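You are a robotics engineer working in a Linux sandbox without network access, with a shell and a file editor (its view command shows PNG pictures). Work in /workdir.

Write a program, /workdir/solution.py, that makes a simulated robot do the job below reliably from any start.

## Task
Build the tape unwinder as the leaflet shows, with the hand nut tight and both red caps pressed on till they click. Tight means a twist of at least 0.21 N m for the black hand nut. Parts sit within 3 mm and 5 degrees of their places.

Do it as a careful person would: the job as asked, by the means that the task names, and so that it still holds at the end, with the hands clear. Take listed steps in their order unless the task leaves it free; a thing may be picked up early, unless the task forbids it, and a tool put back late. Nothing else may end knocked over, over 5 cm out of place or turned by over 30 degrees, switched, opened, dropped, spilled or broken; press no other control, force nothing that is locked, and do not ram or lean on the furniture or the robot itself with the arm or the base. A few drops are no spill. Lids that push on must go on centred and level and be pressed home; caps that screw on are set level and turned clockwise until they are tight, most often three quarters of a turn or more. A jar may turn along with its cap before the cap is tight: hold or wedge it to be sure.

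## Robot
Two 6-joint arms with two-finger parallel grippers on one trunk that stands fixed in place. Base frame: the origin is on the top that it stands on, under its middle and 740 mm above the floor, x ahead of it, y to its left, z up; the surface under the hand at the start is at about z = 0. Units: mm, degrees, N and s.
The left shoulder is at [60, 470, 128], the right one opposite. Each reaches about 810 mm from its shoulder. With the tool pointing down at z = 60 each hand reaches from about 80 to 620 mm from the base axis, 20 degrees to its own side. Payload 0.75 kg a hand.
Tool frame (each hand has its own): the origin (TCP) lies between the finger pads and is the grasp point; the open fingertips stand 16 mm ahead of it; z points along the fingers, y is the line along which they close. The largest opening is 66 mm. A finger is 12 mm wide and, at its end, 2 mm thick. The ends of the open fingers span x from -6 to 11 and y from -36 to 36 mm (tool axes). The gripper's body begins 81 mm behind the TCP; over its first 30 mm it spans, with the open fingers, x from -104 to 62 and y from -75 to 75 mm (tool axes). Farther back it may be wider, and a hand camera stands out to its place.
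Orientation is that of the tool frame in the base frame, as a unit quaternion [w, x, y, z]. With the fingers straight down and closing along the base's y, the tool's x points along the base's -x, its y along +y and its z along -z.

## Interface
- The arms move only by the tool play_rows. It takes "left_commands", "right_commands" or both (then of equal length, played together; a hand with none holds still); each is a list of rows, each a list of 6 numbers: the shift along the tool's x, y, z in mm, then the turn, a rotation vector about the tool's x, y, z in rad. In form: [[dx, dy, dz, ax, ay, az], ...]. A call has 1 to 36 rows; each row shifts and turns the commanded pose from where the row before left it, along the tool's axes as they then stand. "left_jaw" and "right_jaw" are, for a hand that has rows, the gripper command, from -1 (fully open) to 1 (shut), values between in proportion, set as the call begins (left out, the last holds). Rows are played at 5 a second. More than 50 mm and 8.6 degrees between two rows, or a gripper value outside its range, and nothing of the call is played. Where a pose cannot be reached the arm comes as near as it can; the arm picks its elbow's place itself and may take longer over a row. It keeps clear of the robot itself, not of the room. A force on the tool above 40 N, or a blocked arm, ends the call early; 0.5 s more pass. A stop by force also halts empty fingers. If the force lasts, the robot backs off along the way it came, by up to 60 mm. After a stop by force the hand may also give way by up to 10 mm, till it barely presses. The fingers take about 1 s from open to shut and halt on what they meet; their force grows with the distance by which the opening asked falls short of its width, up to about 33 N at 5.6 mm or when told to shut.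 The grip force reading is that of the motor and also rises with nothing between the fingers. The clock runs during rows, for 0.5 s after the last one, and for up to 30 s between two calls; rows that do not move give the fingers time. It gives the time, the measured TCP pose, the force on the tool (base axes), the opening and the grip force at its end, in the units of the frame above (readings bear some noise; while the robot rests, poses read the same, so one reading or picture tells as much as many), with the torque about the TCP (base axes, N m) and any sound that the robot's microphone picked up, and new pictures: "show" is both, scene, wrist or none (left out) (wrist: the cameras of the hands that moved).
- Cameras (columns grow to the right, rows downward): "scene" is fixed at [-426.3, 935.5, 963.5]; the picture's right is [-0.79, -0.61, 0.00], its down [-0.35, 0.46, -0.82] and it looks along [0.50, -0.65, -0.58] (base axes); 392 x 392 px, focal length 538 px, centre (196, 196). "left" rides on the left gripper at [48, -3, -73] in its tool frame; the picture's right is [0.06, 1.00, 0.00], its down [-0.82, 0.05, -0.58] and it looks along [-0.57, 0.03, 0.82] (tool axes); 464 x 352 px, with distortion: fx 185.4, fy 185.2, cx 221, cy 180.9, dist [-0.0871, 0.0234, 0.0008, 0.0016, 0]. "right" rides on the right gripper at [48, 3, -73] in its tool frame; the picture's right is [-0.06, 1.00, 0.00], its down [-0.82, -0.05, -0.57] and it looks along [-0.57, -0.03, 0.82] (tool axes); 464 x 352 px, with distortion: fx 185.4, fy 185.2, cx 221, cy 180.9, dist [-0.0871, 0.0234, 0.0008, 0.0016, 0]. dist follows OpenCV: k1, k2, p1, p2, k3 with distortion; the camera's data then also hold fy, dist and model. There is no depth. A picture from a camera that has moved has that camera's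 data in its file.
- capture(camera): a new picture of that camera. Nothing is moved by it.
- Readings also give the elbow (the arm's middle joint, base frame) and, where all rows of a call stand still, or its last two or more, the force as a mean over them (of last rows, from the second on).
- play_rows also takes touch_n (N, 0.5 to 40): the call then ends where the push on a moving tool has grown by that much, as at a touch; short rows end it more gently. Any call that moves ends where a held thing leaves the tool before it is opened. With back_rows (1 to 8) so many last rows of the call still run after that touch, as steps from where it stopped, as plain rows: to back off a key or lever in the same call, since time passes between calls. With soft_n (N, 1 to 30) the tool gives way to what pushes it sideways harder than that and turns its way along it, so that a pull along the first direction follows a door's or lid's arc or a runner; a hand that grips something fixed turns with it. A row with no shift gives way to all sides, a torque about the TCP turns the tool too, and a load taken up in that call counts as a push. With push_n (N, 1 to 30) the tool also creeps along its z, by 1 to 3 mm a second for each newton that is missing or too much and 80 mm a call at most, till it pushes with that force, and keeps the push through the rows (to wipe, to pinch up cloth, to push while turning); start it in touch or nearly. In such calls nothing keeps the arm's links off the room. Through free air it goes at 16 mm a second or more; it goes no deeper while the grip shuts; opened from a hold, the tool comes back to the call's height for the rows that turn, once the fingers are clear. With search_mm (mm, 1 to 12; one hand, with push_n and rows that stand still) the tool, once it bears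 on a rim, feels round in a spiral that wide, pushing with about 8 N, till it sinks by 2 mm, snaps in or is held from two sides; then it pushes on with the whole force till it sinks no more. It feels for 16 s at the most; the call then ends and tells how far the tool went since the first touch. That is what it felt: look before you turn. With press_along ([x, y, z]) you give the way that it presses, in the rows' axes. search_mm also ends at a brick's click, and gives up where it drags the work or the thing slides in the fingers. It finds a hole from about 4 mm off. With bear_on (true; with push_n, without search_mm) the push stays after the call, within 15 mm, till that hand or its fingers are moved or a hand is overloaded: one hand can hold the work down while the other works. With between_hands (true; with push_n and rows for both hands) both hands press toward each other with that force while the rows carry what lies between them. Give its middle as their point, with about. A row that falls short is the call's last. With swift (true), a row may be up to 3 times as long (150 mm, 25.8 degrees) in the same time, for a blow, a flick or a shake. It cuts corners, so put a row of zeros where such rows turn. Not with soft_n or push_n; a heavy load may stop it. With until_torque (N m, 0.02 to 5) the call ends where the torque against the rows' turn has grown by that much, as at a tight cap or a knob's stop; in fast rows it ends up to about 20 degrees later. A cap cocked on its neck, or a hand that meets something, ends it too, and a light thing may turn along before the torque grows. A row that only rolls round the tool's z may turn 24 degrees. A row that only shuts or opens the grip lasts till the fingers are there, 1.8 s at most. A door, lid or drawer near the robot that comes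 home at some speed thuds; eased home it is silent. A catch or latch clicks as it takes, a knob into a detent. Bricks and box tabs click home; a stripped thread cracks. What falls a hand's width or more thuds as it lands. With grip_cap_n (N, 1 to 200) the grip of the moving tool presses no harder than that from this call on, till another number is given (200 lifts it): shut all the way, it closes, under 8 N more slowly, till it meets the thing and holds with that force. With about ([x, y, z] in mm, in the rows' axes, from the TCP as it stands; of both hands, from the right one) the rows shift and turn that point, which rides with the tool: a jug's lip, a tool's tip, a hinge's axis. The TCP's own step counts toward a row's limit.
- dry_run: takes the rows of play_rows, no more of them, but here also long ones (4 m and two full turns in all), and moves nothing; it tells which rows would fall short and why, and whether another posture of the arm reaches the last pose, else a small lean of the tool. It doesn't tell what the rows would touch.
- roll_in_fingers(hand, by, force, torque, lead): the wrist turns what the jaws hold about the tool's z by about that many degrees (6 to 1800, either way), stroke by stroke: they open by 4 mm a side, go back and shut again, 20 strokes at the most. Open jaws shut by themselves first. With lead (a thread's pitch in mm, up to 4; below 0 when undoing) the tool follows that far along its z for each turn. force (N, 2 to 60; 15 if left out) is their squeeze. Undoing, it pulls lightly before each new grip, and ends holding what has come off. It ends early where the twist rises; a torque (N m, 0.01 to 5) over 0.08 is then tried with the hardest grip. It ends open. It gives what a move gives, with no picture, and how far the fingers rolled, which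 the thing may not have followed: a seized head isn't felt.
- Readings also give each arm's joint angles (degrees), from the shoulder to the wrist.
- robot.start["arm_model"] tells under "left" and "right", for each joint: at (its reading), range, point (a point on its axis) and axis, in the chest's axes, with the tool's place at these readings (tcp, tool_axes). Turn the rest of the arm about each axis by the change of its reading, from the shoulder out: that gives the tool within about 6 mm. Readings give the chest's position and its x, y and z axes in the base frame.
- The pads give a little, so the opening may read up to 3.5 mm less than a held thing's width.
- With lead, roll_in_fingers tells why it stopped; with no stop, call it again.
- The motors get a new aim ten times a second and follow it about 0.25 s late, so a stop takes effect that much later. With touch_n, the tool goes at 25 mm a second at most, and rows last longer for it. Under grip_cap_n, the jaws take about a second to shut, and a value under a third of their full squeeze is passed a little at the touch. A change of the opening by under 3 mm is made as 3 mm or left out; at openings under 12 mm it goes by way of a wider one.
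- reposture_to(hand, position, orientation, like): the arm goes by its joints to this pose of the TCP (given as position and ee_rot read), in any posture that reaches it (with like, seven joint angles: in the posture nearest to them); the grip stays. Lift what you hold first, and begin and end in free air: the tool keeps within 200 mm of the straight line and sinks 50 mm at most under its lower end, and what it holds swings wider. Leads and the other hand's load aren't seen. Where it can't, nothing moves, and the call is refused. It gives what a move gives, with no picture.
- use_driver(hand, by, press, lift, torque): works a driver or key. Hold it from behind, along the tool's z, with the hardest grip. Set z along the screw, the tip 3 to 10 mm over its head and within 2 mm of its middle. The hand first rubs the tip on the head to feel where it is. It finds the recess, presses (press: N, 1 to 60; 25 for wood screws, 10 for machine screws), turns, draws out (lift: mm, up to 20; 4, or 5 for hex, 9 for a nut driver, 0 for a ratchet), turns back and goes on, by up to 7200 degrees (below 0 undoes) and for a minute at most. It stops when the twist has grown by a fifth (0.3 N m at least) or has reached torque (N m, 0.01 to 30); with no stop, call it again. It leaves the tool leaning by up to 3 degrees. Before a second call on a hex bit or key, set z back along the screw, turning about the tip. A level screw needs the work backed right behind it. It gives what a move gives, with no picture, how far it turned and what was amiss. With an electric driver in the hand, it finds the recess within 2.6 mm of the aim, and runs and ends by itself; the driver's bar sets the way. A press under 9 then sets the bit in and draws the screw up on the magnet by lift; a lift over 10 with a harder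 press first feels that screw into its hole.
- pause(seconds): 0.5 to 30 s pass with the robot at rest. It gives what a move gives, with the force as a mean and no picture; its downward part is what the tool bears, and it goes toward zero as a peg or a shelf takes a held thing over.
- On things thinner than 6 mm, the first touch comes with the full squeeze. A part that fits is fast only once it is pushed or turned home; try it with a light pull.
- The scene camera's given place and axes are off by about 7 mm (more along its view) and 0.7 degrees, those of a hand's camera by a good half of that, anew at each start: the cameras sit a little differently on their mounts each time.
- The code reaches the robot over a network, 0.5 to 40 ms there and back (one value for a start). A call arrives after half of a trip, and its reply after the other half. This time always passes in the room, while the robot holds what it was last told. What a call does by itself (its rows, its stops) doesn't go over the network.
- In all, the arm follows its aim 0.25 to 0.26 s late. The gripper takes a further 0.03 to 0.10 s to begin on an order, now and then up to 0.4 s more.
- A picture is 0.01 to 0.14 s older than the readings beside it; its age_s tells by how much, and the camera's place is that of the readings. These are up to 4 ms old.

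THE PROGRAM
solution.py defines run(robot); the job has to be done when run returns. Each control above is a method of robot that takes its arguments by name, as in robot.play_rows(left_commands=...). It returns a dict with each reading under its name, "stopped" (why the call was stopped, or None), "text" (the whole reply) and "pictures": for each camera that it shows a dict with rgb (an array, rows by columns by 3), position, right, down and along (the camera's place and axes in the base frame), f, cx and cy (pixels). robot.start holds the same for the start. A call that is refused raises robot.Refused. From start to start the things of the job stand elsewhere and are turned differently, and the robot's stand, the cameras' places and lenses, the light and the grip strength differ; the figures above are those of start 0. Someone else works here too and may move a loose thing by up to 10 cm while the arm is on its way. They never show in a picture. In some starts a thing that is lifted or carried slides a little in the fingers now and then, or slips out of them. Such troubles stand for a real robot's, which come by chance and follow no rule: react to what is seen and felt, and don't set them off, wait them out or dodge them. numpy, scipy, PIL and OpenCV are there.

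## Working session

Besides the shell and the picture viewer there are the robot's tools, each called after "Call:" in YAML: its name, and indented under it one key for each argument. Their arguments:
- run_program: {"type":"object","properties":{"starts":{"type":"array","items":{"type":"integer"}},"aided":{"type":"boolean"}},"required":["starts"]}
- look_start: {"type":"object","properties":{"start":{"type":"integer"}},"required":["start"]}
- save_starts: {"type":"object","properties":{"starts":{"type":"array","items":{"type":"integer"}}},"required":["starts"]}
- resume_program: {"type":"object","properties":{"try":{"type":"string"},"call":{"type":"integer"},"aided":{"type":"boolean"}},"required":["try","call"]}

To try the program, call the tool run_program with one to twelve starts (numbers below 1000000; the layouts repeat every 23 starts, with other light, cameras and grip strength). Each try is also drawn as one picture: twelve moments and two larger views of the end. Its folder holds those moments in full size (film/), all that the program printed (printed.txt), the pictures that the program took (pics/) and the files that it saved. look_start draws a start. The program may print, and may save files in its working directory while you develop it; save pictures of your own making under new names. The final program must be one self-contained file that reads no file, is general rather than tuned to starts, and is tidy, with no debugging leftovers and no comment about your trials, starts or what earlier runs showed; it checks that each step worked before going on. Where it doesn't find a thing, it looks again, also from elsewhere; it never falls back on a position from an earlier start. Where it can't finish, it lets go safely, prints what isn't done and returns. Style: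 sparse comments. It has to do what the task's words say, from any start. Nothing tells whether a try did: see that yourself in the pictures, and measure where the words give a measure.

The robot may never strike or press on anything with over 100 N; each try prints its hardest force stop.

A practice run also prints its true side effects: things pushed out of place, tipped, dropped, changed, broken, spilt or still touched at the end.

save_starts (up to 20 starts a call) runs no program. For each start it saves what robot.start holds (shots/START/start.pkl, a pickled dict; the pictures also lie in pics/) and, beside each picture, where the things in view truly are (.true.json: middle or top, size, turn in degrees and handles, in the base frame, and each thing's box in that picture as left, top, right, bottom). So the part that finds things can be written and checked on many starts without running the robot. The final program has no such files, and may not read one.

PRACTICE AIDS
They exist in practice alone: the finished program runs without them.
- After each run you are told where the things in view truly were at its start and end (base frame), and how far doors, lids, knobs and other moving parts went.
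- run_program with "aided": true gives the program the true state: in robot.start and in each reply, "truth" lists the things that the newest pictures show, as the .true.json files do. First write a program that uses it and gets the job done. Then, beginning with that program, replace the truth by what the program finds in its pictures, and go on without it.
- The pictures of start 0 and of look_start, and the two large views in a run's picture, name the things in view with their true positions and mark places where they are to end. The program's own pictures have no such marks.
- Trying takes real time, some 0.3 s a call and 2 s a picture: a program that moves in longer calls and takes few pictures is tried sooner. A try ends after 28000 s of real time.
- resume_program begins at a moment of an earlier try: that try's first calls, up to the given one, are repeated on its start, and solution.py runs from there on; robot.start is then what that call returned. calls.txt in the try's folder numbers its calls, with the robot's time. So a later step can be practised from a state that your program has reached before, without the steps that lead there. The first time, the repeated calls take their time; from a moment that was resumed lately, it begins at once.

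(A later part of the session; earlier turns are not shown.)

```bash
cd /workdir && cat src/a_geom.py src/b_view.py src/c_calib.py src/d_shape.py src/da_parts.py
```

```text
"""Builds the tape unwinder: cork ring, blue flange, film roll, black flange, spacer, hand nut,
two guide rollers and two caps. All positions come from the hand cameras."""
import copy
import itertools
from contextlib import suppress
from dataclasses import dataclass, replace
from functools import cached_property, partial

import cv2
import numpy as np
from scipy.spatial import cKDTree
from scipy.spatial.transform import Rotation

UP = np.array([0.0, 0.0, 1.0])
TOOL_DOWN = np.diag([-1.0, 1.0, -1.0])
rad = np.radians


class Trouble(Exception):
    """A step did not work out."""


def norm(v):
    return np.linalg.norm(v, axis=-1)


def unit(v):
    return v / np.maximum(norm(v), 1e-12)[..., None]


def turn(vector):
    return Rotation.from_rotvec(vector).as_matrix()


def turn_vector(matrix):
    return Rotation.from_matrix(matrix).as_rotvec()


def rot_x(a):
    c, s = np.cos(a), np.sin(a)
    return np.array([[1, 0, 0], [0, c, -s], [0, s, c]])


def rot_y(a):
    c, s = np.cos(a), np.sin(a)
    return np.array([[c, 0, s], [0, 1, 0], [-s, 0, c]])


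def rot_z(a):
    c, s = np.cos(a), np.sin(a)
    return np.array([[c, -s, 0], [s, c, 0], [0, 0, 1]])


def heading(v):
    return np.arctan2(v[1], v[0])


def angle_between(a, b):
    return np.degrees(np.arccos(np.clip(np.dot(a, b), -1, 1)))


def frame_along(axis):
    """The least turn that takes z to the axis."""
    side = np.cross(UP, axis)
    if norm(side) < 1e-9:
        return np.eye(3) if axis[2] > 0 else TOOL_DOWN.copy()
    return turn(unit(side) * np.arctan2(norm(side), axis[2]))


def lattice(step, *reaches):
    """All points of a grid that reaches so far to both sides along each axis."""
    return step * np.array(list(itertools.product(*(range(-round(r / step), round(r / step) + 1) for r in reaches))))


def tool_frame(yaw, pitch=0.0, roll=0.0):
    """Fingers down, then pitched up toward the heading `yaw`."""
    return rot_z(yaw) @ rot_y(-pitch) @ rot_x(roll) @ TOOL_DOWN


class Kinematics:
    """A six-joint arm with a spherical wrist, measured out from the robot's own arm model."""
    JOINTS = [0, 1, 3, 4, 5, 6]

    def __init__(self, start, side):
        model = start["arm_model"][side]
        points = np.array(model["point"])
        self.limits = rad(model["range"])[self.JOINTS]
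        self.spin = np.sign(model["axis"][0][2])
        self.shoulder, self.stand = points[1] + [0, 0, round(start["chest position"][2])], np.eye(3)
        upper = points[3] - points[1]
        self.upper = norm(upper)
        self.fore = norm(points[5] - points[3])
        self.hand = norm(model["tcp"] - points[5])
        self.crank = np.arctan2(np.dot(upper, np.cross(model["axis"][1], UP)), upper[2]) - rad(model["at"][1])

    def chain(self, q):
        """Tool position and axes, then a point on each joint and its axis."""
        waist = self.stand @ rot_z(self.spin * q[0])
        elbow = self.shoulder + waist @ rot_y(q[1] + self.crank)[:, 2] * self.upper
        fore = waist @ rot_y(q[1] + q[2])
        wrist = elbow + fore[:, 2] * self.fore
        rolled = fore @ rot_z(self.spin * q[3])
        tool = rolled @ rot_y(q[4]) @ rot_z(self.spin * q[5])
        points = np.array([self.shoulder, self.shoulder, elbow, wrist, wrist, wrist])
        axes = np.array([self.spin * waist[:, 2], waist[:, 1], waist[:, 1], self.spin * fore[:, 2], rolled[:, 1],
                         self.spin * tool[:, 2]])
        return wrist + tool[:, 2] * self.hand, tool, points, axes

    def pose(self, q):
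        return self.chain(q)[:2]

    def jacobian(self, q, at=None):
        p, _, points, axes = self.chain(q)
        return np.vstack([np.cross(axes, (p if at is None else at) - points).T, axes.T])

    def place_wrist(self, wrist):
        """The first three joints for this wrist position, or None."""
        w = (wrist - self.shoulder) @ self.stand
        c = (w @ w - self.upper ** 2 - self.fore ** 2) / (2 * self.upper * self.fore)
        if abs(c) >= 1:
            return None
        bend = np.arccos(c)
        lean = np.arctan2(norm(w[:2]), w[2]) - np.arctan2(self.fore * np.sin(bend), self.upper + self.fore * c)
        return np.array([self.spin * heading(w), lean - self.crank, bend + self.crank])

    def solve(self, p, R):
        q = self.place_wrist(p - R[:, 2] * self.hand)
        if q is None:
            return None
        m = (self.stand @ rot_z(self.spin * q[0]) @ rot_y(q[1] + q[2])).T @ R
        return np.r_[q, self.spin * heading(m[:, 2]), np.arccos(np.clip(m[2, 2], -1, 1)),
                     self.spin * np.arctan2(m[2, 1], -m[2, 0])]

    def comfortable(self, q):
        margin = rad(5)
        return (q is not None and np.all(q > self.limits[:, 0] + margin) and np.all(q < self.limits[:, 1] - margin)
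                and q[2] - self.crank > rad(20) and q[4] > rad(12) and abs(q[3]) < rad(100))

    def sweep(self, q0, q1, count):
        """Joint angles on the way, with the wrist going round the shoulder and the tool keeping its slope."""
        ends = []
        for q in (q0, q1):
            w = self.chain(q)[2][3] - self.shoulder
            ends.append(np.array([norm(w[:2]), heading(w), w[2], q[3], q[1] + q[2] + q[4], q[5]]))
        path = []
        for t in np.arange(1, count + 1) / count:
            r, a, z, roll, slope, spin = ends[0] + (ends[1] - ends[0]) * t
            q = self.place_wrist(self.shoulder + [r * np.cos(a), r * np.sin(a), z])
            path.append(np.r_[q, roll, slope - q[1] - q[2], spin])
        return path


class Lens:
    def __init__(self, picture):
        self.focal = np.array([picture["f"], picture.get("fy", picture["f"])])
        self.centre = np.array([picture["cx"], picture["cy"]]) - 0.5
        self.dist = np.array(picture.get("dist", np.zeros(5)), float)

    def project(self, points):
        depth = np.maximum(points[..., 2], 1e-3)
        x, y = np.clip(points[..., 0] / depth, -2, 2), np.clip(points[..., 1] / depth, -2, 2)
        k1, k2, p1, p2, k3 = self.dist
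        r = x * x + y * y
        gain = 1 + r * (k1 + r * (k2 + r * k3))
        bent = np.stack([x * gain + 2 * p1 * x * y + p2 * (r + 2 * x * x),
                         y * gain + 2 * p2 * x * y + p1 * (r + 2 * y * y)], -1)
        return bent * self.focal + self.centre

    def rays(self, pixels):
        pixels = np.asarray(pixels, float)
        rays = np.ones(pixels.shape[:-1] + (3,))
        rays[..., :2] = (pixels - self.centre) / self.focal
        for _ in range(10):
            rays[..., :2] += (pixels - self.project(rays)) / self.focal
        return unit(rays)


def sample(image, pixels, mode=cv2.INTER_LINEAR):
    flat = pixels.reshape(-1, 2).astype(np.float32)
    padded = np.zeros((len(flat) // 256 + 1, 256, 2), np.float32)
    padded.reshape(-1, 2)[:len(flat)] = flat
    values = cv2.remap(image, padded, None, mode, borderMode=cv2.BORDER_REPLICATE)
    return values.reshape(-1, *image.shape[2:])[:len(flat)].reshape(pixels.shape[:-1] + image.shape[2:])


class View:
    """A picture with the camera's place (p) and axes (R); `clear` marks what the fingers leave free."""

    def __init__(self, rgb, lens, p=None, R=None):
        self.rgb, self.lens, self.p, self.R = rgb, lens, p, R
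        self.image = cv2.GaussianBlur(rgb.astype(np.float32), (0, 0), 0.6)
        self.clear = np.pad(np.ones((rgb.shape[0] - 8, rgb.shape[1] - 8), np.uint8), 4)

    @cached_property
    def ridges(self):
        """For eight directions of the normal, from 0 to 255: how clearly an edge runs through each pixel."""
        right, down = (cv2.Sobel(self.image, -1, *order) / 8 for order in ((1, 0), (0, 1)))
        slopes = [norm(right * np.float32(np.cos(a)) + down * np.float32(np.sin(a))) ** 2 for a in np.arange(8) * np.pi / 8]
        peaks = cv2.dilate(slopes[0] + slopes[4], np.ones((3, 3)))
        maps = [slopes[i] / (peaks + 3 * slopes[i - 4] + 6 ** 2) for i in range(8)]
        return np.uint8([255 * cv2.GaussianBlur(ridge ** 2, (0, 0), 0.7) for ridge in maps])

    def project(self, points):
        return self.lens.project((points - self.p) @ self.R)

    def rays(self, pixels):
        return self.lens.rays(pixels) @ self.R.T

    def sees(self, points):
        return sample(self.clear, self.project(points), cv2.INTER_NEAREST) > 0

    def on_plane(self, pixels, height):
        rays = self.rays(pixels)
        return self.p + rays * ((height - self.p[2]) / np.minimum(rays[..., 2], -1e-3))[..., None]

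    def outline(self, points, tangents):
        """Pixels, their normals, and how each point's shift moves its pixel."""
        pixels = self.project(points + np.vstack([np.zeros(3), np.eye(3) * 0.01])[:, None])
        slope = (pixels[1:] - pixels[0]) * 100
        along = unit(np.einsum("knc,nk->nc", slope, tangents))
        return pixels[0], np.c_[along[:, 1], -along[:, 0]], slope

    def votes(self, points, tangents, shifts):
        """For each shift of an outline, how many of its points come to lie on edges."""
        pixels, normals, slope = self.outline(points, tangents)
        rows, columns = self.clear.shape
        x, y = (np.clip(shifts @ slope[..., i] + pixels[:, i] + 0.5, 0, size - 1).astype(int)
                for i, size in enumerate((columns, rows)))
        direction = np.round(heading(normals.T) * 8 / np.pi).astype(int) % 8
        return self.ridges.take((direction * rows + y) * columns + x).sum(1) / 255

    def edges(self, pixels, normals, reach):
        """The offset to the nearest strong edge along each normal, and its strength."""
        steps = np.arange(-np.ceil(reach * 2) - 2, np.ceil(reach * 2) + 3) * 0.5
        line = pixels[:, None] + normals[:, None] * steps[:, None]
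        along = np.c_[-normals[:, 1], normals[:, 0]][:, None] * 0.7
        profile = (sample(self.image, line + along, cv2.INTER_CUBIC) + sample(self.image, line - along, cv2.INTER_CUBIC))
        strength = norm(profile[:, 2:] - profile[:, :-2]) / 2
        before, here, after = strength[:, :-2], strength[:, 1:-1], strength[:, 2:]
        worth = np.sqrt(here) * (here >= before) * (here > after) * np.exp(-0.5 * (steps[2:-2] / (0.7 * reach)) ** 2)
        at = np.arange(len(pixels)), worth.argmax(1)
        bend = np.minimum(before[at] - 2 * here[at] + after[at], -1e-6)
        offset = steps[2:-2][at[1]] + 0.25 * np.clip((before[at] - after[at]) / bend, -1, 1)
        return offset, here[at] * (worth[at] > 0)

    def equations(self, points, tangents, pivot, reach):
        """Normal equations for the shift and turn about `pivot` that bring an outline onto its edges."""
        if len(points) < 4:
            return np.zeros((6, 6)), np.zeros(6)
        pixels, normals, slope = self.outline(points, tangents)
        offset, strength = self.edges(pixels, normals, reach)
        weight = strength ** 2 / (strength ** 2 + 8 ** 2) / (1 + (offset / (0.3 * reach)) ** 2) ** 2 / 0.5 ** 2
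        slope = np.einsum("knc,nc->nk", slope, normals)
        jacobian = np.c_[slope, np.cross(points - pivot, slope)]
        return jacobian.T @ (jacobian * weight[:, None]), jacobian.T @ (offset * weight)

    def agreement(self, points, tangents):
        """From 0 to 1 for each point of an outline: whether an edge peaks there and runs along it."""
        if len(points) < 4:
            return np.zeros(0)
        pixels, normals, _ = self.outline(points, tangents)
        offset, strength = self.edges(pixels, normals, 1.5)
        along = np.c_[-normals[:, 1], normals[:, 0]]
        pixels = pixels + normals * offset[:, None]
        lengthwise = norm(sample(self.image, pixels + along / 2) - sample(self.image, pixels - along / 2))
        return strength ** 2 / (strength ** 2 + 8 * lengthwise ** 2 + 6 ** 2) * np.exp(-0.5 * (offset / 0.8) ** 2)


def segment(a, b, spacing):
    count = max(2, int(norm(b - a) / spacing))
    return a + (b - a) * ((np.arange(count) + 0.5) / count)[:, None], np.tile(unit(b - a), (count, 1))


def join(pieces):
    return tuple(np.concatenate(column) for column in zip(*pieces))


# The outline of a finger as the hand camera sees it: far edge, tip, near edge (tool axes, y from the pad).
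FINGER = np.array([[-16.15, 4.07, -24.0], [-1.55, 0.0, 16.3], [8.1, 0.46, 17.96], [15.43, 18.2, -20.0]])
FINGER_KNUCKLE = np.array([18.6, 25.9, -36.5])


def finger_outline(width):
    pieces = []
    for side in (1, -1):
        corners = (FINGER + [0, width / 2, 0]) * [1, side, 1]
        for a, b in zip(corners, corners[1:]):
            pieces.append(segment(a + unit(b - a) * 1.2, b - unit(b - a) * 1.2, 1.0))
    return join(pieces)


def camera_axes(picture):
    return Rotation.from_matrix(np.array([picture["right"], picture["down"], picture["along"]]).T).as_matrix()


class Sight:
    """Where a hand and its camera truly are over the bench, given what the motors read."""

    def __init__(self, start, side):
        self.side, self.kin, self.stated_kin = side, Kinematics(start, side), Kinematics(start, side)
        picture = start["pictures"][side]
        self.lens = Lens(picture)
        rows, columns = picture["rgb"].shape[:2]
        self.pixel_rays = self.lens.rays(np.stack(np.meshgrid(np.arange(columns), np.arange(rows)), -1))
        self.offsets = np.zeros(6)
        self.stated_mount = self.mount_in(start)
        self.mount = self.stated_mount

    def read_joints(self, reply):
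        return rad(reply[self.side + "_joint angles"])[Kinematics.JOINTS]

    def finer_joints(self, reply, p, R):
        """Stated poses have more digits than the joint readings."""
        joints, finer = self.read_joints(reply), self.stated_kin.solve(np.asarray(p), R)
        return finer if finer is not None and np.abs(finer - joints).max() < rad(1) else joints

    def mount_in(self, reply):
        p, R = self.stated_kin.pose(self.read_joints(reply))
        picture = reply["pictures"][self.side]
        return (picture["position"] - p) @ R, R.T @ camera_axes(picture)

    def average_mount(self, replies):
        mounts = [self.mount_in(reply) for reply in replies]
        self.stated_mount = (np.mean([p for p, _ in mounts], 0),
                             Rotation.from_matrix([R for _, R in mounts]).mean().as_matrix())
        self.mount = self.stated_mount

    def view(self, reply):
        picture = reply["pictures"][self.side]
        view = View(picture["rgb"], self.lens)
        view.sight, view.width = self, reply[self.side + "_grip_width"]
        R = camera_axes(picture) @ self.stated_mount[1].T
        view.q = self.finer_joints(reply, picture["position"] - R @ self.stated_mount[0], R)
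        self.place(view)
        view.clear = view.clear * self.past_fingers(view.width)
        return view

    def place(self, view):
        view.tool = p, R = self.kin.pose(view.q + self.offsets)
        view.p, view.R = p + R @ self.mount[0], R @ self.mount[1]

    def past_fingers(self, width, margin=0.012):
        eye, axes = self.mount
        covered = np.zeros(self.pixel_rays.shape[:2], bool)
        for side in (1, -1):
            far, tip_far, tip_near, near, knuckle, outward, inside = (
< truncated lines 347-391 >
...ws[j].p) > 20:
            pairs.append((np.full(len(good), i), np.full(len(good), j), found[i][0][good], found[j][0][best[good]]))
    if not pairs:
        raise Trouble("the hand cameras show nothing to calibrate on")
    return join(pairs)


def slides(lever):
    """How a shift and a turn about some pivot shift and turn a point at this lever from it."""
    return np.block([[np.eye(3), np.cross(np.eye(3), lever).T], [np.zeros((3, 3)), np.eye(3)]])


class Calibration:
    """Solves for the joint offsets and camera mounts of both arms, and for how the robot stands on the bench."""
    SPREAD = np.r_[np.tile(np.r_[rad([1, 0.5, 0.5, 3, 3, 3]), [5] * 3, rad([0.3] * 3)], 2), 2, rad([0.4, 0.4])]

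    def __init__(self, sights, replies):
        self.sights, self.views, self.fingers = sights, [], []
        for sight in sights:
            mine = [reply for reply in replies if sight.side in reply["pictures"]]
            sight.average_mount(mine)
            average = View(np.mean([reply["pictures"][sight.side]["rgb"] for reply in mine], 0), sight.lens)
            average.width = np.median([reply[sight.side + "_grip_width"] for reply in mine])
            sight.fit_mount(average)
            self.fingers.append(average)
            self.views += [sight.view(reply) for reply in mine]
        self.x = np.zeros(len(self.SPREAD))
        self.x[6:9], self.x[18:21] = (sight.mount[0] - sight.stated_mount[0] for sight in sights)
        self.advance(0)
        self.matches = match_features(self.views)
        for iteration in range(18):
            self.advance(np.linalg.solve(*self.equations(max(0.4, 10 * 0.7 ** iteration))))
        if np.sum(np.abs(self.misses()[0]) < 0.4) < 300:
            raise Trouble("the hand cameras could not be calibrated")

    def effect(self, view):
        """How the unknowns shift and turn the view's camera."""
        effect, at = np.zeros((6, len(self.x))), 12 * self.sights.index(view.sight)
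        effect[:, at:at + 6] = view.sight.kin.jacobian(view.q + view.sight.offsets, view.p)
        effect[:3, at + 6:at + 9] = effect[3:, at + 9:at + 12] = view.tool[1]
        effect[:, 24:] = slides(view.p)[:, 2:5]
        return effect

    def ray_pairs(self):
        first, second, a, b = self.matches
        places, axes = np.array([v.p for v in self.views]), np.array([v.R for v in self.views])
        return (places[first], places[second] - places[first],
                np.einsum("nij,nj->ni", axes[first], a), np.einsum("nij,nj->ni", axes[second], b))

    def misses(self):
        """By how many pixels matched rays pass each other, and the slopes of that."""
        _, gap, a, b = self.ray_pairs()
        across, effect = np.cross(a, b), np.array([self.effect(view) for view in self.views])
        scale = self.sights[0].lens.focal[0] / np.hypot(norm(np.cross(gap, a)), norm(np.cross(gap, b)))
        slopes = (np.einsum("nk,nkx->nx", np.c_[-across, np.cross(a, np.cross(b, gap))], effect[self.matches[0]])
                  + np.einsum("nk,nkx->nx", np.c_[across, np.cross(b, np.cross(gap, a))], effect[self.matches[1]]))
        return np.sum(gap * across, 1) * scale, slopes * scale[:, None]

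    def equations(self, tolerance):
        miss, slopes = self.misses()
        weight = 1 / (1 + (miss / tolerance) ** 2) ** 2 / (1.5 * tolerance) ** 2
        H = slopes.T @ (slopes * weight[:, None]) + np.diag(self.SPREAD ** -2)
        g = -slopes.T @ (weight * miss) - self.x / self.SPREAD ** 2
        for at, sight, average in zip((slice(6, 12), slice(18, 24)), self.sights, self.fingers):
            average.p, average.R = sight.mount
            finger_H, finger_g = average.equations(*finger_outline(average.width), average.p, 2)
            H[at, at] += finger_H
            g[at] -= finger_g
        return H, g

    def advance(self, step):
        self.x += step
        for sight, x in zip(self.sights, self.x[:24].reshape(2, 12)):
            sight.kin.stand = turn([*self.x[25:], 0])
            sight.kin.shoulder = sight.kin.stand @ sight.stated_kin.shoulder + UP * self.x[24]
            sight.offsets = x[:6].copy()
            sight.mount = sight.stated_mount[0] + x[6:9], turn(x[9:]) @ sight.stated_mount[1]
        for view in self.views:
            view.sight.place(view)

    def refine(self, plates):
        """Adds the edges of plates whose size and height are known, and slides these along."""
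        views, count = [views_of(plate.middle, self.views, 16) for plate in plates], len(self.x)
        for reach in (4, 4, 3, 3, 2, 2, 1.5, 1.5, 1.5):
            H, g = (np.pad(term, (0, 3 * len(plates))) for term in self.equations(0.4))
            for i, plate in enumerate(plates):
                for view in views[i]:
                    edge_H, edge_g = view.equations(*plate.outline(view), view.p, reach)
                    effect = np.pad(-self.effect(view), ((0, 0), (0, 3 * len(plates))))
                    effect[:, count + 3 * i:count + 3 * i + 3] = slides(view.p - plate.p)[:, [0, 1, 5]]
                    H += effect.T @ edge_H @ effect
                    g += effect.T @ edge_g
            step = np.linalg.solve(H + 1e-6 * np.eye(len(g)), g)
            self.advance(step[:count])
            for plate, (x, y, yaw) in zip(plates, step[count:].reshape(-1, 3)):
                plate.p, plate.R = plate.p + [x, y, 0], rot_z(yaw) @ plate.R

    def cloud(self):
        origin, gap, a, b = self.ray_pairs()
        across = np.cross(a, b)
        depth = np.sum(np.cross(gap, b) * across, 1) / np.maximum(norm(across), 1e-6) ** 2
        return (origin + a * depth[:, None])[(np.abs(self.misses()[0]) < 0.5) & (norm(across) > 0.2) & (depth > 0)]


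def circle(centre, radius, spacing):
    count = int(np.clip(2 * np.pi * radius / spacing, 16, 90))
    a = np.arange(count) * 2 * np.pi / count
    return (centre + radius * np.c_[np.cos(a), np.sin(a), 0 * a]), np.c_[-np.sin(a), np.cos(a), 0 * a]


def within_radius(start, way, radius):
    """The stretch of each ray that lies within a radius of the z axis."""
    a, b = np.sum(way[:, :2] ** 2, 1) + 1e-9, np.sum(start[:, :2] * way[:, :2], 1)
    root = np.sqrt(np.maximum(b * b - a * (np.sum(start[:, :2] ** 2, 1) - radius ** 2), 0))
    return (-b - root) / a, (-b + root) / a


def within_slab(start, way, low, high):
    a, b = (low - start) / (way + 1e-9), (high - start) / (way + 1e-9)
    return np.minimum(a, b), np.maximum(a, b)


class Turned:
    """A round thing, given by its profile (radius, height) and the radius of its bore."""

    def __init__(self, profile, bore=0.0, foot=(0, 0, 0), blind=False):
        self.profile, self.bore, self.foot, self.blind = profile, bore, np.array(foot, float), blind
        self.sections = [(min(r0, r1), z0, z1) for (r0, z0), (r1, z1) in zip(profile, profile[1:]) if z1 > z0]
        self.radius, self.height = np.max(profile, 0)

    def outline(self, eye, spacing):
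        rims = self.profile + [(self.bore, z) for z in (0, self.height)[:2 - self.blind] if self.bore]
        pieces = [circle(self.foot + UP * z, radius, spacing) for radius, z in rims]
        toward = eye - self.foot
        for (radius, bottom), (next_radius, top) in zip(self.profile, self.profile[1:]):
            if radius == next_radius and norm(toward[:2]) > 1.5 * radius:
                for side in (1, -1):
                    edge = rot_z(heading(toward) + side * np.arccos(radius / norm(toward[:2])))[:, 0] * radius
                    pieces.append(segment(self.foot + edge + UP * bottom, self.foot + edge + UP * top, spacing))
        return join(pieces)

    def first_hit(self, start, way, grow):
        """How far along each ray it is met; 1 if it is not."""
        start, hit = start - self.foot, np.ones(len(start))
        hole = within_radius(start, way, 0 if self.blind else max(self.bore - grow, 0))
        for radius, bottom, top in self.sections:
            a, b = within_radius(start, way, radius + grow)
            c, d = within_slab(start[:, 2], way[:, 2], bottom - grow, top + grow)
            enter, leave = np.maximum(np.maximum(a, c), 0), np.minimum(np.minimum(b, d), 1)
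            met = (enter < leave) & ((enter < hole[0]) | (leave > hole[1]))
            hit[met] = np.minimum(hit, enter)[met]
        return hit


class Plate:
    def __init__(self, length, width, bottom, top):
        self.low, self.high = np.array([-length / 2, -width / 2, bottom]), np.array([length / 2, width / 2, top])
        self.radius, self.height = norm(self.high), top

    def outline(self, eye, spacing):
        corners = self.high * [[1, 1, 1], [-1, 1, 1], [-1, -1, 1], [1, -1, 1]]
        return join([segment(a, b, 2 * spacing) for a, b in zip(corners, np.roll(corners, 1, 0))])

    def first_hit(self, start, way, grow):
        enter, leave = within_slab(start, way, self.low - grow, self.high + grow)
        enter = np.maximum(enter.max(1), 0)
        return np.where(enter < np.minimum(leave.min(1), 1), enter, 1)


class Thing:
    """Shapes at a place (p) with axes (R)."""

    def __init__(self, shapes, p, R, kind=None):
        self.shapes, self.p, self.R, self.kind = shapes, np.array(p, float), R, kind

    @property
    def axis(self):
        return self.R[:, 2]

    @property
    def middle(self):
        return self.p + self.axis * self.shapes[0].height / 2

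    def at(self, p, R):
        return Thing(self.shapes, p, R, self.kind)

    def moved(self, step):
        """Itself after a shift and a turn about its middle."""
        rotation = turn(step[3:])
        return self.at(self.middle + step[:3] + rotation @ (self.p - self.middle), rotation @ self.R)

    def carried(self, p, R):
        """From the axes of a tool at this pose into those of the room."""
        return self.at(p + R @ self.p, R @ self.R)

    def relative(self, p, R):
        return self.carried(-p @ R, R.T)

    def flipped(self):
        return self.at(self.p + self.axis * self.shapes[0].height, self.R @ TOOL_DOWN)

    def first_hit(self, start, end, grow):
        start, way = (start - self.p) @ self.R, (end - start) @ self.R
        return np.min([shape.first_hit(start, way, grow) for shape in self.shapes], 0)

    def hides(self, points, eye, grow=-0.05):
        return self.first_hit(points, eye, grow) < 1

    def outline(self, view, others=()):
        """The points of its edges that the view can see, and their directions."""
        spacing = 2.5 * norm(view.p - self.p) / view.lens.focal[0]
        points, tangents = join([shape.outline((view.p - self.p) @ self.R, spacing) for shape in self.shapes])
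        points, tangents = self.p + points @ self.R.T, tangents @ self.R.T
        seen = view.sees(points) & ~self.hides(points, view.p)
        for other in others:
            seen &= ~other.hides(points, view.p, 1.0)
        return points[seen], tangents[seen]

    def matched(self, views, shifts, others=()):
        """The share of its outline that lies on edges at the best of the shifts, and itself there."""
        votes, count = np.zeros(len(shifts)), 10
        for view in views:
            points, tangents = self.outline(view, others)
            few = slice(None, None, 1 + len(points) // 120)
            if len(points):
                votes += view.votes(points[few], tangents[few], shifts) * few.step
                count += len(points)
        return votes.max() / count, self.at(self.p + shifts[votes.argmax()], self.R)

    def fitted(self, views, spread, others=(), reaches=(3, 2.5, 2, 2, 1.5, 1.5)):
        """Itself, moved onto its edges in the views; `spread` is how far it may be off, in shift and turn."""
        thing, moved, stiffness = self, np.zeros(6), np.diag(np.asarray(spread, float) ** -2)
        for reach in reaches:
            terms = [view.equations(*thing.outline(view, others), thing.middle, reach) for view in views]
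            step = np.linalg.solve(stiffness + sum(H for H, _ in terms), sum(g for _, g in terms) - stiffness @ moved)
            moved += step
            thing = thing.moved(step)
        return thing

    def evidence(self, views, others=()):
        """For each visible point of its outline, from 0 to 1: whether the picture has an edge there."""
        return np.concatenate([[]] + [view.agreement(*self.outline(view, others)) for view in views])

    def shows_through(self, views, behind):
        """How clearly the views show those edges of another thing that it would have to hide."""
        evidence = [[]]
        for view in views:
            points, tangents = behind.outline(view)
            hidden = self.hides(points, view.p, -1.0)
            evidence.append(view.agreement(points[hidden], tangents[hidden]))
        evidence = np.concatenate(evidence)
        return evidence.sum() / (len(evidence) + 10)

    def score(self, views, others=()):
        evidence = self.evidence(views, others)
        return evidence.sum() / (len(evidence) + 10)


@dataclass(eq=False)
class Kind:
    name: str
    shape: Turned
    colour: tuple  # shares of red and green
    shade: int  # 1 if lighter than what it lies on, -1 if darker
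    level: float  # the height at which it shows best from above
    grip_height: float
    grip_width: float
    grip_offset: float = 0.0
    reversible: bool = True

    @property
    def opening(self):
        return self.grip_width + 17

    @property
    def release(self):
        """A finger inside the roll has little room beside the spindle."""
        return self.grip_width + 7 if self.grip_offset else self.opening

    def at(self, p, R):
        return Thing([self.shape], p, R, self)


GREY = (0.333, 0.333)
CORK = Kind("cork ring", Turned([(23, 0), (23, 12)], 6.4), (0.47, 0.35), 0, 10, 9, 45)
BLUE = Kind("blue flange", Turned([(58, 0), (58, 4), (37.5, 4), (37.5, 9), (12.4, 9), (12.4, 27)], 6.4),
            (0.17, 0.28), 0, 10, 19, 25, reversible=False)
ROLL = Kind("film roll", Turned([(55, 0), (55, 30)], 37.8), (0.35, 0.345), 1, 28, 23, 17, 46.5)
BLACK = Kind("black flange", Turned([(37, 0), (37, 5), (58, 5), (58, 9), (15.3, 9), (15.3, 25)], 6.4),
             GREY, -1, 10, 18.5, 31, reversible=False)
SPACER = Kind("spacer collar", Turned([(12, 0), (12, 12)], 6.4), GREY, 1, 10, 9, 23)
NUT = Kind("hand nut", Turned([(9.5, 0), (9.5, 5.5), (14.3, 5.5), (14.3, 18)], 3.7), GREY, -1, 16, 11.5, 28,
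           reversible=False)
ROLLER = Kind("guide roller", Turned([(13, 0), (13, 1.5), (11.3, 1.5), (11.3, 30.5), (13, 30.5), (13, 32)], 4.3),
              GREY, 1, 28, 21, 22)
CAP = Kind("red cap", Turned([(9, 0), (9, 13), (6, 16)], 4, blind=True), (0.58, 0.22), 0, 16, 10.5, 17, reversible=False)

SPINDLE = Turned([(5.9, 0), (5.9, 74), (3.6, 74), (3.6, 94)], foot=(-40, 0, 16))
POSTS = [Turned([(3.9, 0), (3.9, 41)], foot=(75, y, 16)) for y in (32, -32)]
BASE_PLATE = Plate(219.4, 118.4, 0, 15.7)
KIT_BOARD = Plate(280, 260, 0, 8)
TRUNK = Turned([(62, 0), (62, 110), (35, 110), (35, 390)])
TURRET = Turned([(120, 0), (120, 85), (80, 85), (80, 390)])
```

```bash
cd /workdir && cat src/e_arm.py src/g_plan.py
```

```text
class Arm:
    """One arm. `q` are its true joint angles; `aim` is what it is taken to have been told."""
    BREAK_AWAY = rad([0.7, 1.6, 1.6, 1.2, 1.2, 1.2])

    def __init__(self, robot, side):
        self.robot, self.side = robot, side
        self.sight = Sight(robot.start, side)
        self.kin = self.sight.kin
        self.held, self.heard, self.parked, self.failed_at = None, "", False, []
        self.note(robot.start)
        self.aim = self.q

    def note(self, reply):
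        self.reply, self.width = reply, reply[self.side + "_grip_width"]
        self.force = np.array(reply.get(self.side + "_mean force", reply[self.side + "_wrist_force"]))
        self.twist = reply[self.side + "_moment"][2]
        self.heard += str(reply.get("heard") or "")
        axes = Rotation.from_quat(np.roll(reply[self.side + "_ee_rot"], -1)).as_matrix()
        self.read = self.sight.finer_joints(reply, reply[self.side + "_position"], axes)

    @property
    def q(self):
        return self.read + self.sight.offsets

    @property
    def pose(self):
        return self.kin.pose(self.q)

    def where(self, point):
        p, R = self.pose
        return p + R @ point

    def play(self, path, rest=2, opening=None, look=False, **options):
        """Plays one row for each set of joint angles, then rests; returns a view if asked to look."""
        poses = [self.kin.pose(q - self.sight.offsets) for q in [self.aim] + path]
        rows = [np.r_[(p1 - p0) @ R0, turn_vector(R0.T @ R1)].tolist() for (p0, R0), (p1, R1) in zip(poses, poses[1:])]
        rows += [[0.0] * 6] * rest
        if opening is not None:
            options[self.side + "_jaw"] = float(np.clip(1 - opening / 33, -1, 1))
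        for at in range(0, len(rows), 36):
            show = "wrist" if look and at + 36 >= len(rows) else "none"
            self.note(self.robot.play_rows(**{self.side + "_commands": rows[at:at + 36]}, show=show, **options))
            if self.reply["stopped"]:
                break
        if self.reply["stopped"] or "push_n" in options:
            self.aim = self.q
        elif path:
            self.aim = path[-1]
        if self.held and self.width < self.held.kind.grip_width - 6:
            name, self.held = self.held.kind.name, None
            raise Trouble(f"the {name} slipped out of the fingers")
        if look:
            return self.sight.view(self.reply) if self.side in self.reply["pictures"] else self.look()

    def look(self):
        return self.play([], rest=1, look=True)

    def sweep(self, q0, q1, pace=35.0):
        for count in itertools.count(1):
            path = self.kin.sweep(q0, q1, count)
            poses = [self.kin.pose(q) for q in [q0] + path]
            if all(norm(p1 - p0) < pace and norm(turn_vector(R0.T @ R1)) < rad(7.5)
                   for (p0, R0), (p1, R1) in zip(poses, poses[1:])):
                return path

    def line(self, q, shift, pace=4.0):
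        p, R = self.kin.pose(q)
        count = int(np.ceil(norm(shift) / pace))
        path = [self.kin.solve(p + shift * (i + 1) / count, R) for i in range(count)]
        return list(itertools.takewhile(lambda step: step is not None, path))

    def shift(self, shift, pace=4.0, **options):
        return self.play(self.line(self.aim, shift, pace), **options)

    def open(self, opening):
        self.held = None
        self.play([], rest=3, opening=opening)

    def roll(self, degrees, **options):
        count = int(np.ceil(abs(degrees) / 23))
        self.play([self.aim + [0, 0, 0, 0, 0, self.kin.spin * rad(degrees) * (i + 1) / count] for i in range(count)],
                  **options)

    def station(self, radius, azimuth, height, yaw=0, pitch=0, roll=0):
        """Joint angles for a place round the shoulder; angles count toward the other arm."""
        inward = -np.sign(self.kin.shoulder[1])
        p = self.kin.shoulder * [1, 1, 0] + rot_z(inward * rad(azimuth)) @ [radius, 0, height]
        return self.kin.solve(p, tool_frame(inward * rad(azimuth + yaw), rad(pitch), rad(roll)))

    def raised(self, q, height, radius):
        """The same pose, but at least so high, and drawn in to the radius or as far as it takes."""
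        p, R = self.kin.pose(q)
        outward = (p - self.kin.shoulder) * [1, 1, 0]
        if p[2] >= height and norm(outward) <= radius:
            return q
        for back in max(0, norm(outward) - radius) + np.arange(0, 200, 5):
            higher = self.kin.solve(np.r_[p[:2], max(p[2], height)] - unit(outward) * back, R)
            if higher is not None and higher[2] - self.kin.crank > rad(20):
                return higher
        return q

    def settle(self, p, R, tolerance, way=-UP, point=np.zeros(3), tries=12):
        """Comes in along `way` until a point of the tool rests on its line; joint friction needs a run-up."""
        goal = self.kin.solve(p, R)
        back = self.kin.solve(p - 10 * way, R)
        if goal is None or back is None:
            raise Trouble("a place is out of reach")
        run_up = np.where(back >= goal, 1, -1) * np.maximum(np.abs(back - goal), self.BREAK_AWAY)
        run_up[1] -= max(0, 8 - self.kin.pose(goal + run_up)[0][2] + p[2]) / norm((p - self.kin.shoulder)[:2])
        for attempt in range(tries):
            self.aim = self.q
            end = self.aim + (goal - self.aim) * (1 if attempt < 2 else 0.6)
            self.play(self.sweep(self.aim, end + run_up) + [end + run_up * t for t in (1, 1, 0.8, 0.6, 0.4, 0.2, 0)])
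            miss = self.where(point) - p - R @ point
            if (norm(np.cross(miss, way)) < tolerance * (1 + 0.06 * attempt) and abs(miss @ way) < 2.5
                    and norm(turn_vector(self.pose[1] @ R.T)) < rad(1.2)):
                return
            if self.reply["stopped"] or (attempt >= 2 and norm(np.cross(miss, way)) > 3 and norm(self.force) > 12):
                self.failed_at.append((p, R))
                raise Trouble(f"something is in the {self.side} hand's way")

    def lower(self, point, target, way=-UP):
        """Takes a point of the tool along `way` to the target, or until it bears on something; returns the gap left."""
        expected = np.inf
        for _ in range(30):
            miss = target - self.where(point)
            gap, push = miss @ way, -self.force @ way
            lead = (self.kin.pose(self.aim)[0] - self.pose[0]) @ way
            if gap < 0.7 or push > 22 or (push > 12 and gap > expected) or lead > 24:
                break
            step, aside = min(8, gap + 0.6), miss - gap * way
            self.shift(way * step + unit(aside) * np.clip(0.7 * (norm(aside) - 0.4), 0, 3), pace=2, rest=3)
            expected = gap - step / 4
        return gap

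    def seek(self):
        """Feels round for the pin with the held part, and pushes it down as far as it goes."""
        self.play([], rest=3, push_n=8, search_mm=3, press_along=(-UP @ self.pose[1]).tolist())

    def ease(self, way=-UP):
        push = -self.force @ way
        if push > 9:
            self.shift(-way * (push - 5) * 0.8, pace=2)

    def lift(self, point, height):
        """Goes straight up until a point of the tool is about so high."""
        for _ in range(4):
            short = height - self.where(point)[2]
            if short > 3:
                self.shift(UP * (short + 4), pace=7)


PAD = np.array([2.0, 0.0, 11.0])
SHUT_TIPS = np.array([3.0, 0.0, 17.0])


def finger_points(opening):
    """Points on the outside of both fingers (tool axes)."""
    sections = [(17, -1.5, 8, 2), (10, -4, 9.5, 4), (2, -7, 11, 7.5), (-8, -10.5, 13, 12), (-20, -15, 15.5, 18),
                (-36, -21, 18.5, 26), (-55, -28, 22, 32)]
    return np.array([[x, side * (opening / 2 + y), z] for z, far, near, thickness in sections for side in (1, -1)
                     for x in np.linspace(far, near, 3) for y in (0, thickness)])


BODY = np.vstack([lattice(15.0, 75, 75, 0) * [1.107, 1, 1] + [-21, 0, -81],
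                  lattice(15.0, 75, 75, 0) * [1.107, 1, 1] + [-21, 0, -111],
                  [[x, y, z] for x, z in ((65, -61), (78, -80)) for y in (-21, -7, 7, 21)],
                  *(circle(-UP * back, 60, 15)[0] for back in (150, 200, 240))])


def tool_poses(thing, hold, step=15):
    """The tool's poses all round a thing's axis, when it holds the thing as `hold` says (tool axes)."""
    frame = rot_z(heading(thing.axis)) @ rot_y(np.arccos(np.clip(thing.axis[2], -1, 1)))
    for spin in rad(np.arange(0, 360, step)):
        R = frame @ rot_z(spin) @ hold.R.T
        yield thing.p - R @ hold.p, R


def pose_cost(arm, p, R, fingers, relief, rise):
    """How awkward and how tight a pose is; infinite if the arm cannot come down to it."""
    if R[2, 2] > -0.5:
        return np.inf
    joints = [arm.kin.solve(p + UP * height, R) for height in (0, rise)]
    if not all(arm.kin.comfortable(q) for q in joints):
        return np.inf
    fingers, body = p + fingers @ R.T, p + BODY @ R.T
    room = relief.clearance(fingers, 2)
    if room < -3 or relief.clearance(body, 8) < 2:
        return np.inf
    return (angle_between(R[:, 2], -UP) / 30 + 4 * abs(R[2, 1]) + abs(joints[0][5]) / 5 + abs(joints[0][3]) / 2
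            + max(0, rad(35) + arm.kin.crank - joints[1][2]) * 3
            + 0.3 * max(0, 1 - room) + np.clip(-relief.clearance(fingers, 6) / 5, 0, 0.6)
            + 0.4 * (relief.clearance(body, 20) < 2)
            + sum(norm(p - place) < 60 and norm(turn_vector(R @ axes.T)) < rad(20) for place, axes in arm.failed_at))


def best_pose(arm, thing, hold, opening, relief, rise):
    fingers = finger_points(opening)
    return min(((pose_cost(arm, p, R, fingers, relief, rise), p, R) for p, R in tool_poses(thing, hold)),
               key=lambda entry: entry[0])


def holds(kind, pitches):
    """Ways to hold a part (tool axes), each with a cost."""
    for pitch, shallow, side in itertools.product(pitches, (0, 2.5, 5), (1, -1)[:1 + bool(kind.grip_offset)]):
        R = tool_frame(0, rad(pitch)).T
        grip = UP * kind.grip_height + [0, side * kind.grip_offset, 0]
        yield min(abs(pitch), 45) / 30 + shallow / 5, kind.at(PAD + UP * shallow - R @ grip, R)


@dataclass
class Move:
    cost: float
    arm: Arm = None
    part: Thing = None
    hold: Thing = None
    pose: tuple = None
    goal: Thing = None


def plan_move(arms, part, goals, relief, rise, limit=np.inf):
    """The easiest way for one arm to take a part to one of the goals, which it must reach from `rise` above."""
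    kind, best = part.kind, Move(limit)
    pitches = [0, 15, -15, 30, -30, 45, -40, 52] + ([] if goals[0].axis[2] > 0.5 else [90, -90, 135, -135])
    ends = [part, part.flipped()] if kind.reversible and part.axis[2] < 0.5 else [part]
    for (cost, hold), arm, end in itertools.product(holds(kind, pitches), arms, ends):
        if cost >= best.cost or norm((part.p - arm.kin.shoulder)[:2]) > 820:
            continue
        pick_cost, p, R = best_pose(arm, end, hold, kind.opening, relief, 35)
        for goal in goals:
            if cost + pick_cost < best.cost:
                total = cost + pick_cost + best_pose(arm, goal, hold, kind.release, relief, rise)[0]
                if total < best.cost:
                    best = Move(total, arm, end, hold, (p, R), goal)
    return best


def free_spots(bench, relief, radius, cost, count):
    """Level places with room for a part, the cheapest first."""
    barred = ~bench.top | (bench.clutter > 0) | (Relief(bench.others()).height > 0)
    around = disc(radius + 10)
    level = cv2.dilate(relief.height, around) - cv2.erode(relief.height, around) < 1
    spots = (GRID + np.multiply.outer(relief.height, UP))[level & ~grown(barred, radius + 20) & (GRID[..., 0] > 60)]
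    spots = spots[np.argsort(cost(spots))]
    chosen = []
    while len(spots) and len(chosen) < count:
        chosen.append(spots[0])
        spots = spots[norm(spots - spots[0]) > 50]
    return chosen


def plan_fitting(arms, bench, part, seat, rise):
    """The move that takes a part to its seat, or else one that sets it down where it is easier to take."""
    kind, relief = part.kind, bench.relief(without=part)
    direct = plan_move(arms, part, [seat], relief, rise)
    if direct.cost < 4:
        return direct
    giver, taker = (min(arms, key=lambda arm: norm(arm.kin.shoulder - p)) for p in (part.p, seat.p))
    goals, best = [], direct
    for hands, count in (((giver,), 3), ((giver, taker), 6)):
        spots = free_spots(bench, relief, kind.shape.radius, lambda spots: sum(
            (norm((spots - arm.kin.shoulder)[:, :2]) - 380) ** 2 for arm in hands), count)
        goals += [kind.at(spot, np.eye(3)) for spot in spots]
        if part.axis[2] < 0.5 and kind.shape.radius < 30:
            for spot, yaw in itertools.product(spots[:2], rad([60, -60, 120, -120])):
                R = rot_z(heading(giver.kin.shoulder - spot) + yaw) @ rot_y(np.pi / 2)
                goals.append(kind.at(spot + UP * kind.shape.radius - R[:, 2] * kind.shape.height / 2, R))
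    for goal in goals:
        onward = plan_move(arms, goal, [seat], relief, rise, best.cost - 1).cost + 1
        if onward < best.cost:
            move = plan_move(arms, part, [goal], relief, 35, best.cost - onward)
            best = replace(move, cost=move.cost + onward) if move.arm else best
    if not best.arm:
        raise Trouble(f"there is no way to take the {kind.name}")
    return best


def viewing_pose(arm, point, swing, pitch, relief):
    """Joint angles from which the hand's camera looks at a point, as nearly as wished; None if there are none."""
    hand = np.vstack([finger_points(66), BODY])
    ways = itertools.product((0, 15, -15, 30, -30, 50, -50, 80, -80), (0, 15, -15, 30, -30, 45), (0, 15, 30, 50, 75, 110))
    for more_swing, more_pitch, back in sorted(ways, key=lambda way: abs(way[0]) + 1.5 * abs(way[1]) + way[2]):
        R = tool_frame(heading(point - arm.kin.shoulder) + rad(swing + more_swing), rad(pitch + more_pitch))
        p = point - R @ [-40 - back / 2, 0, 68 + back]
        q = arm.kin.solve(p, R)
        if arm.kin.comfortable(q) and relief.clearance(p + hand @ R.T, 20) > 15 and p[2] > 70:
            return q
    return None
```

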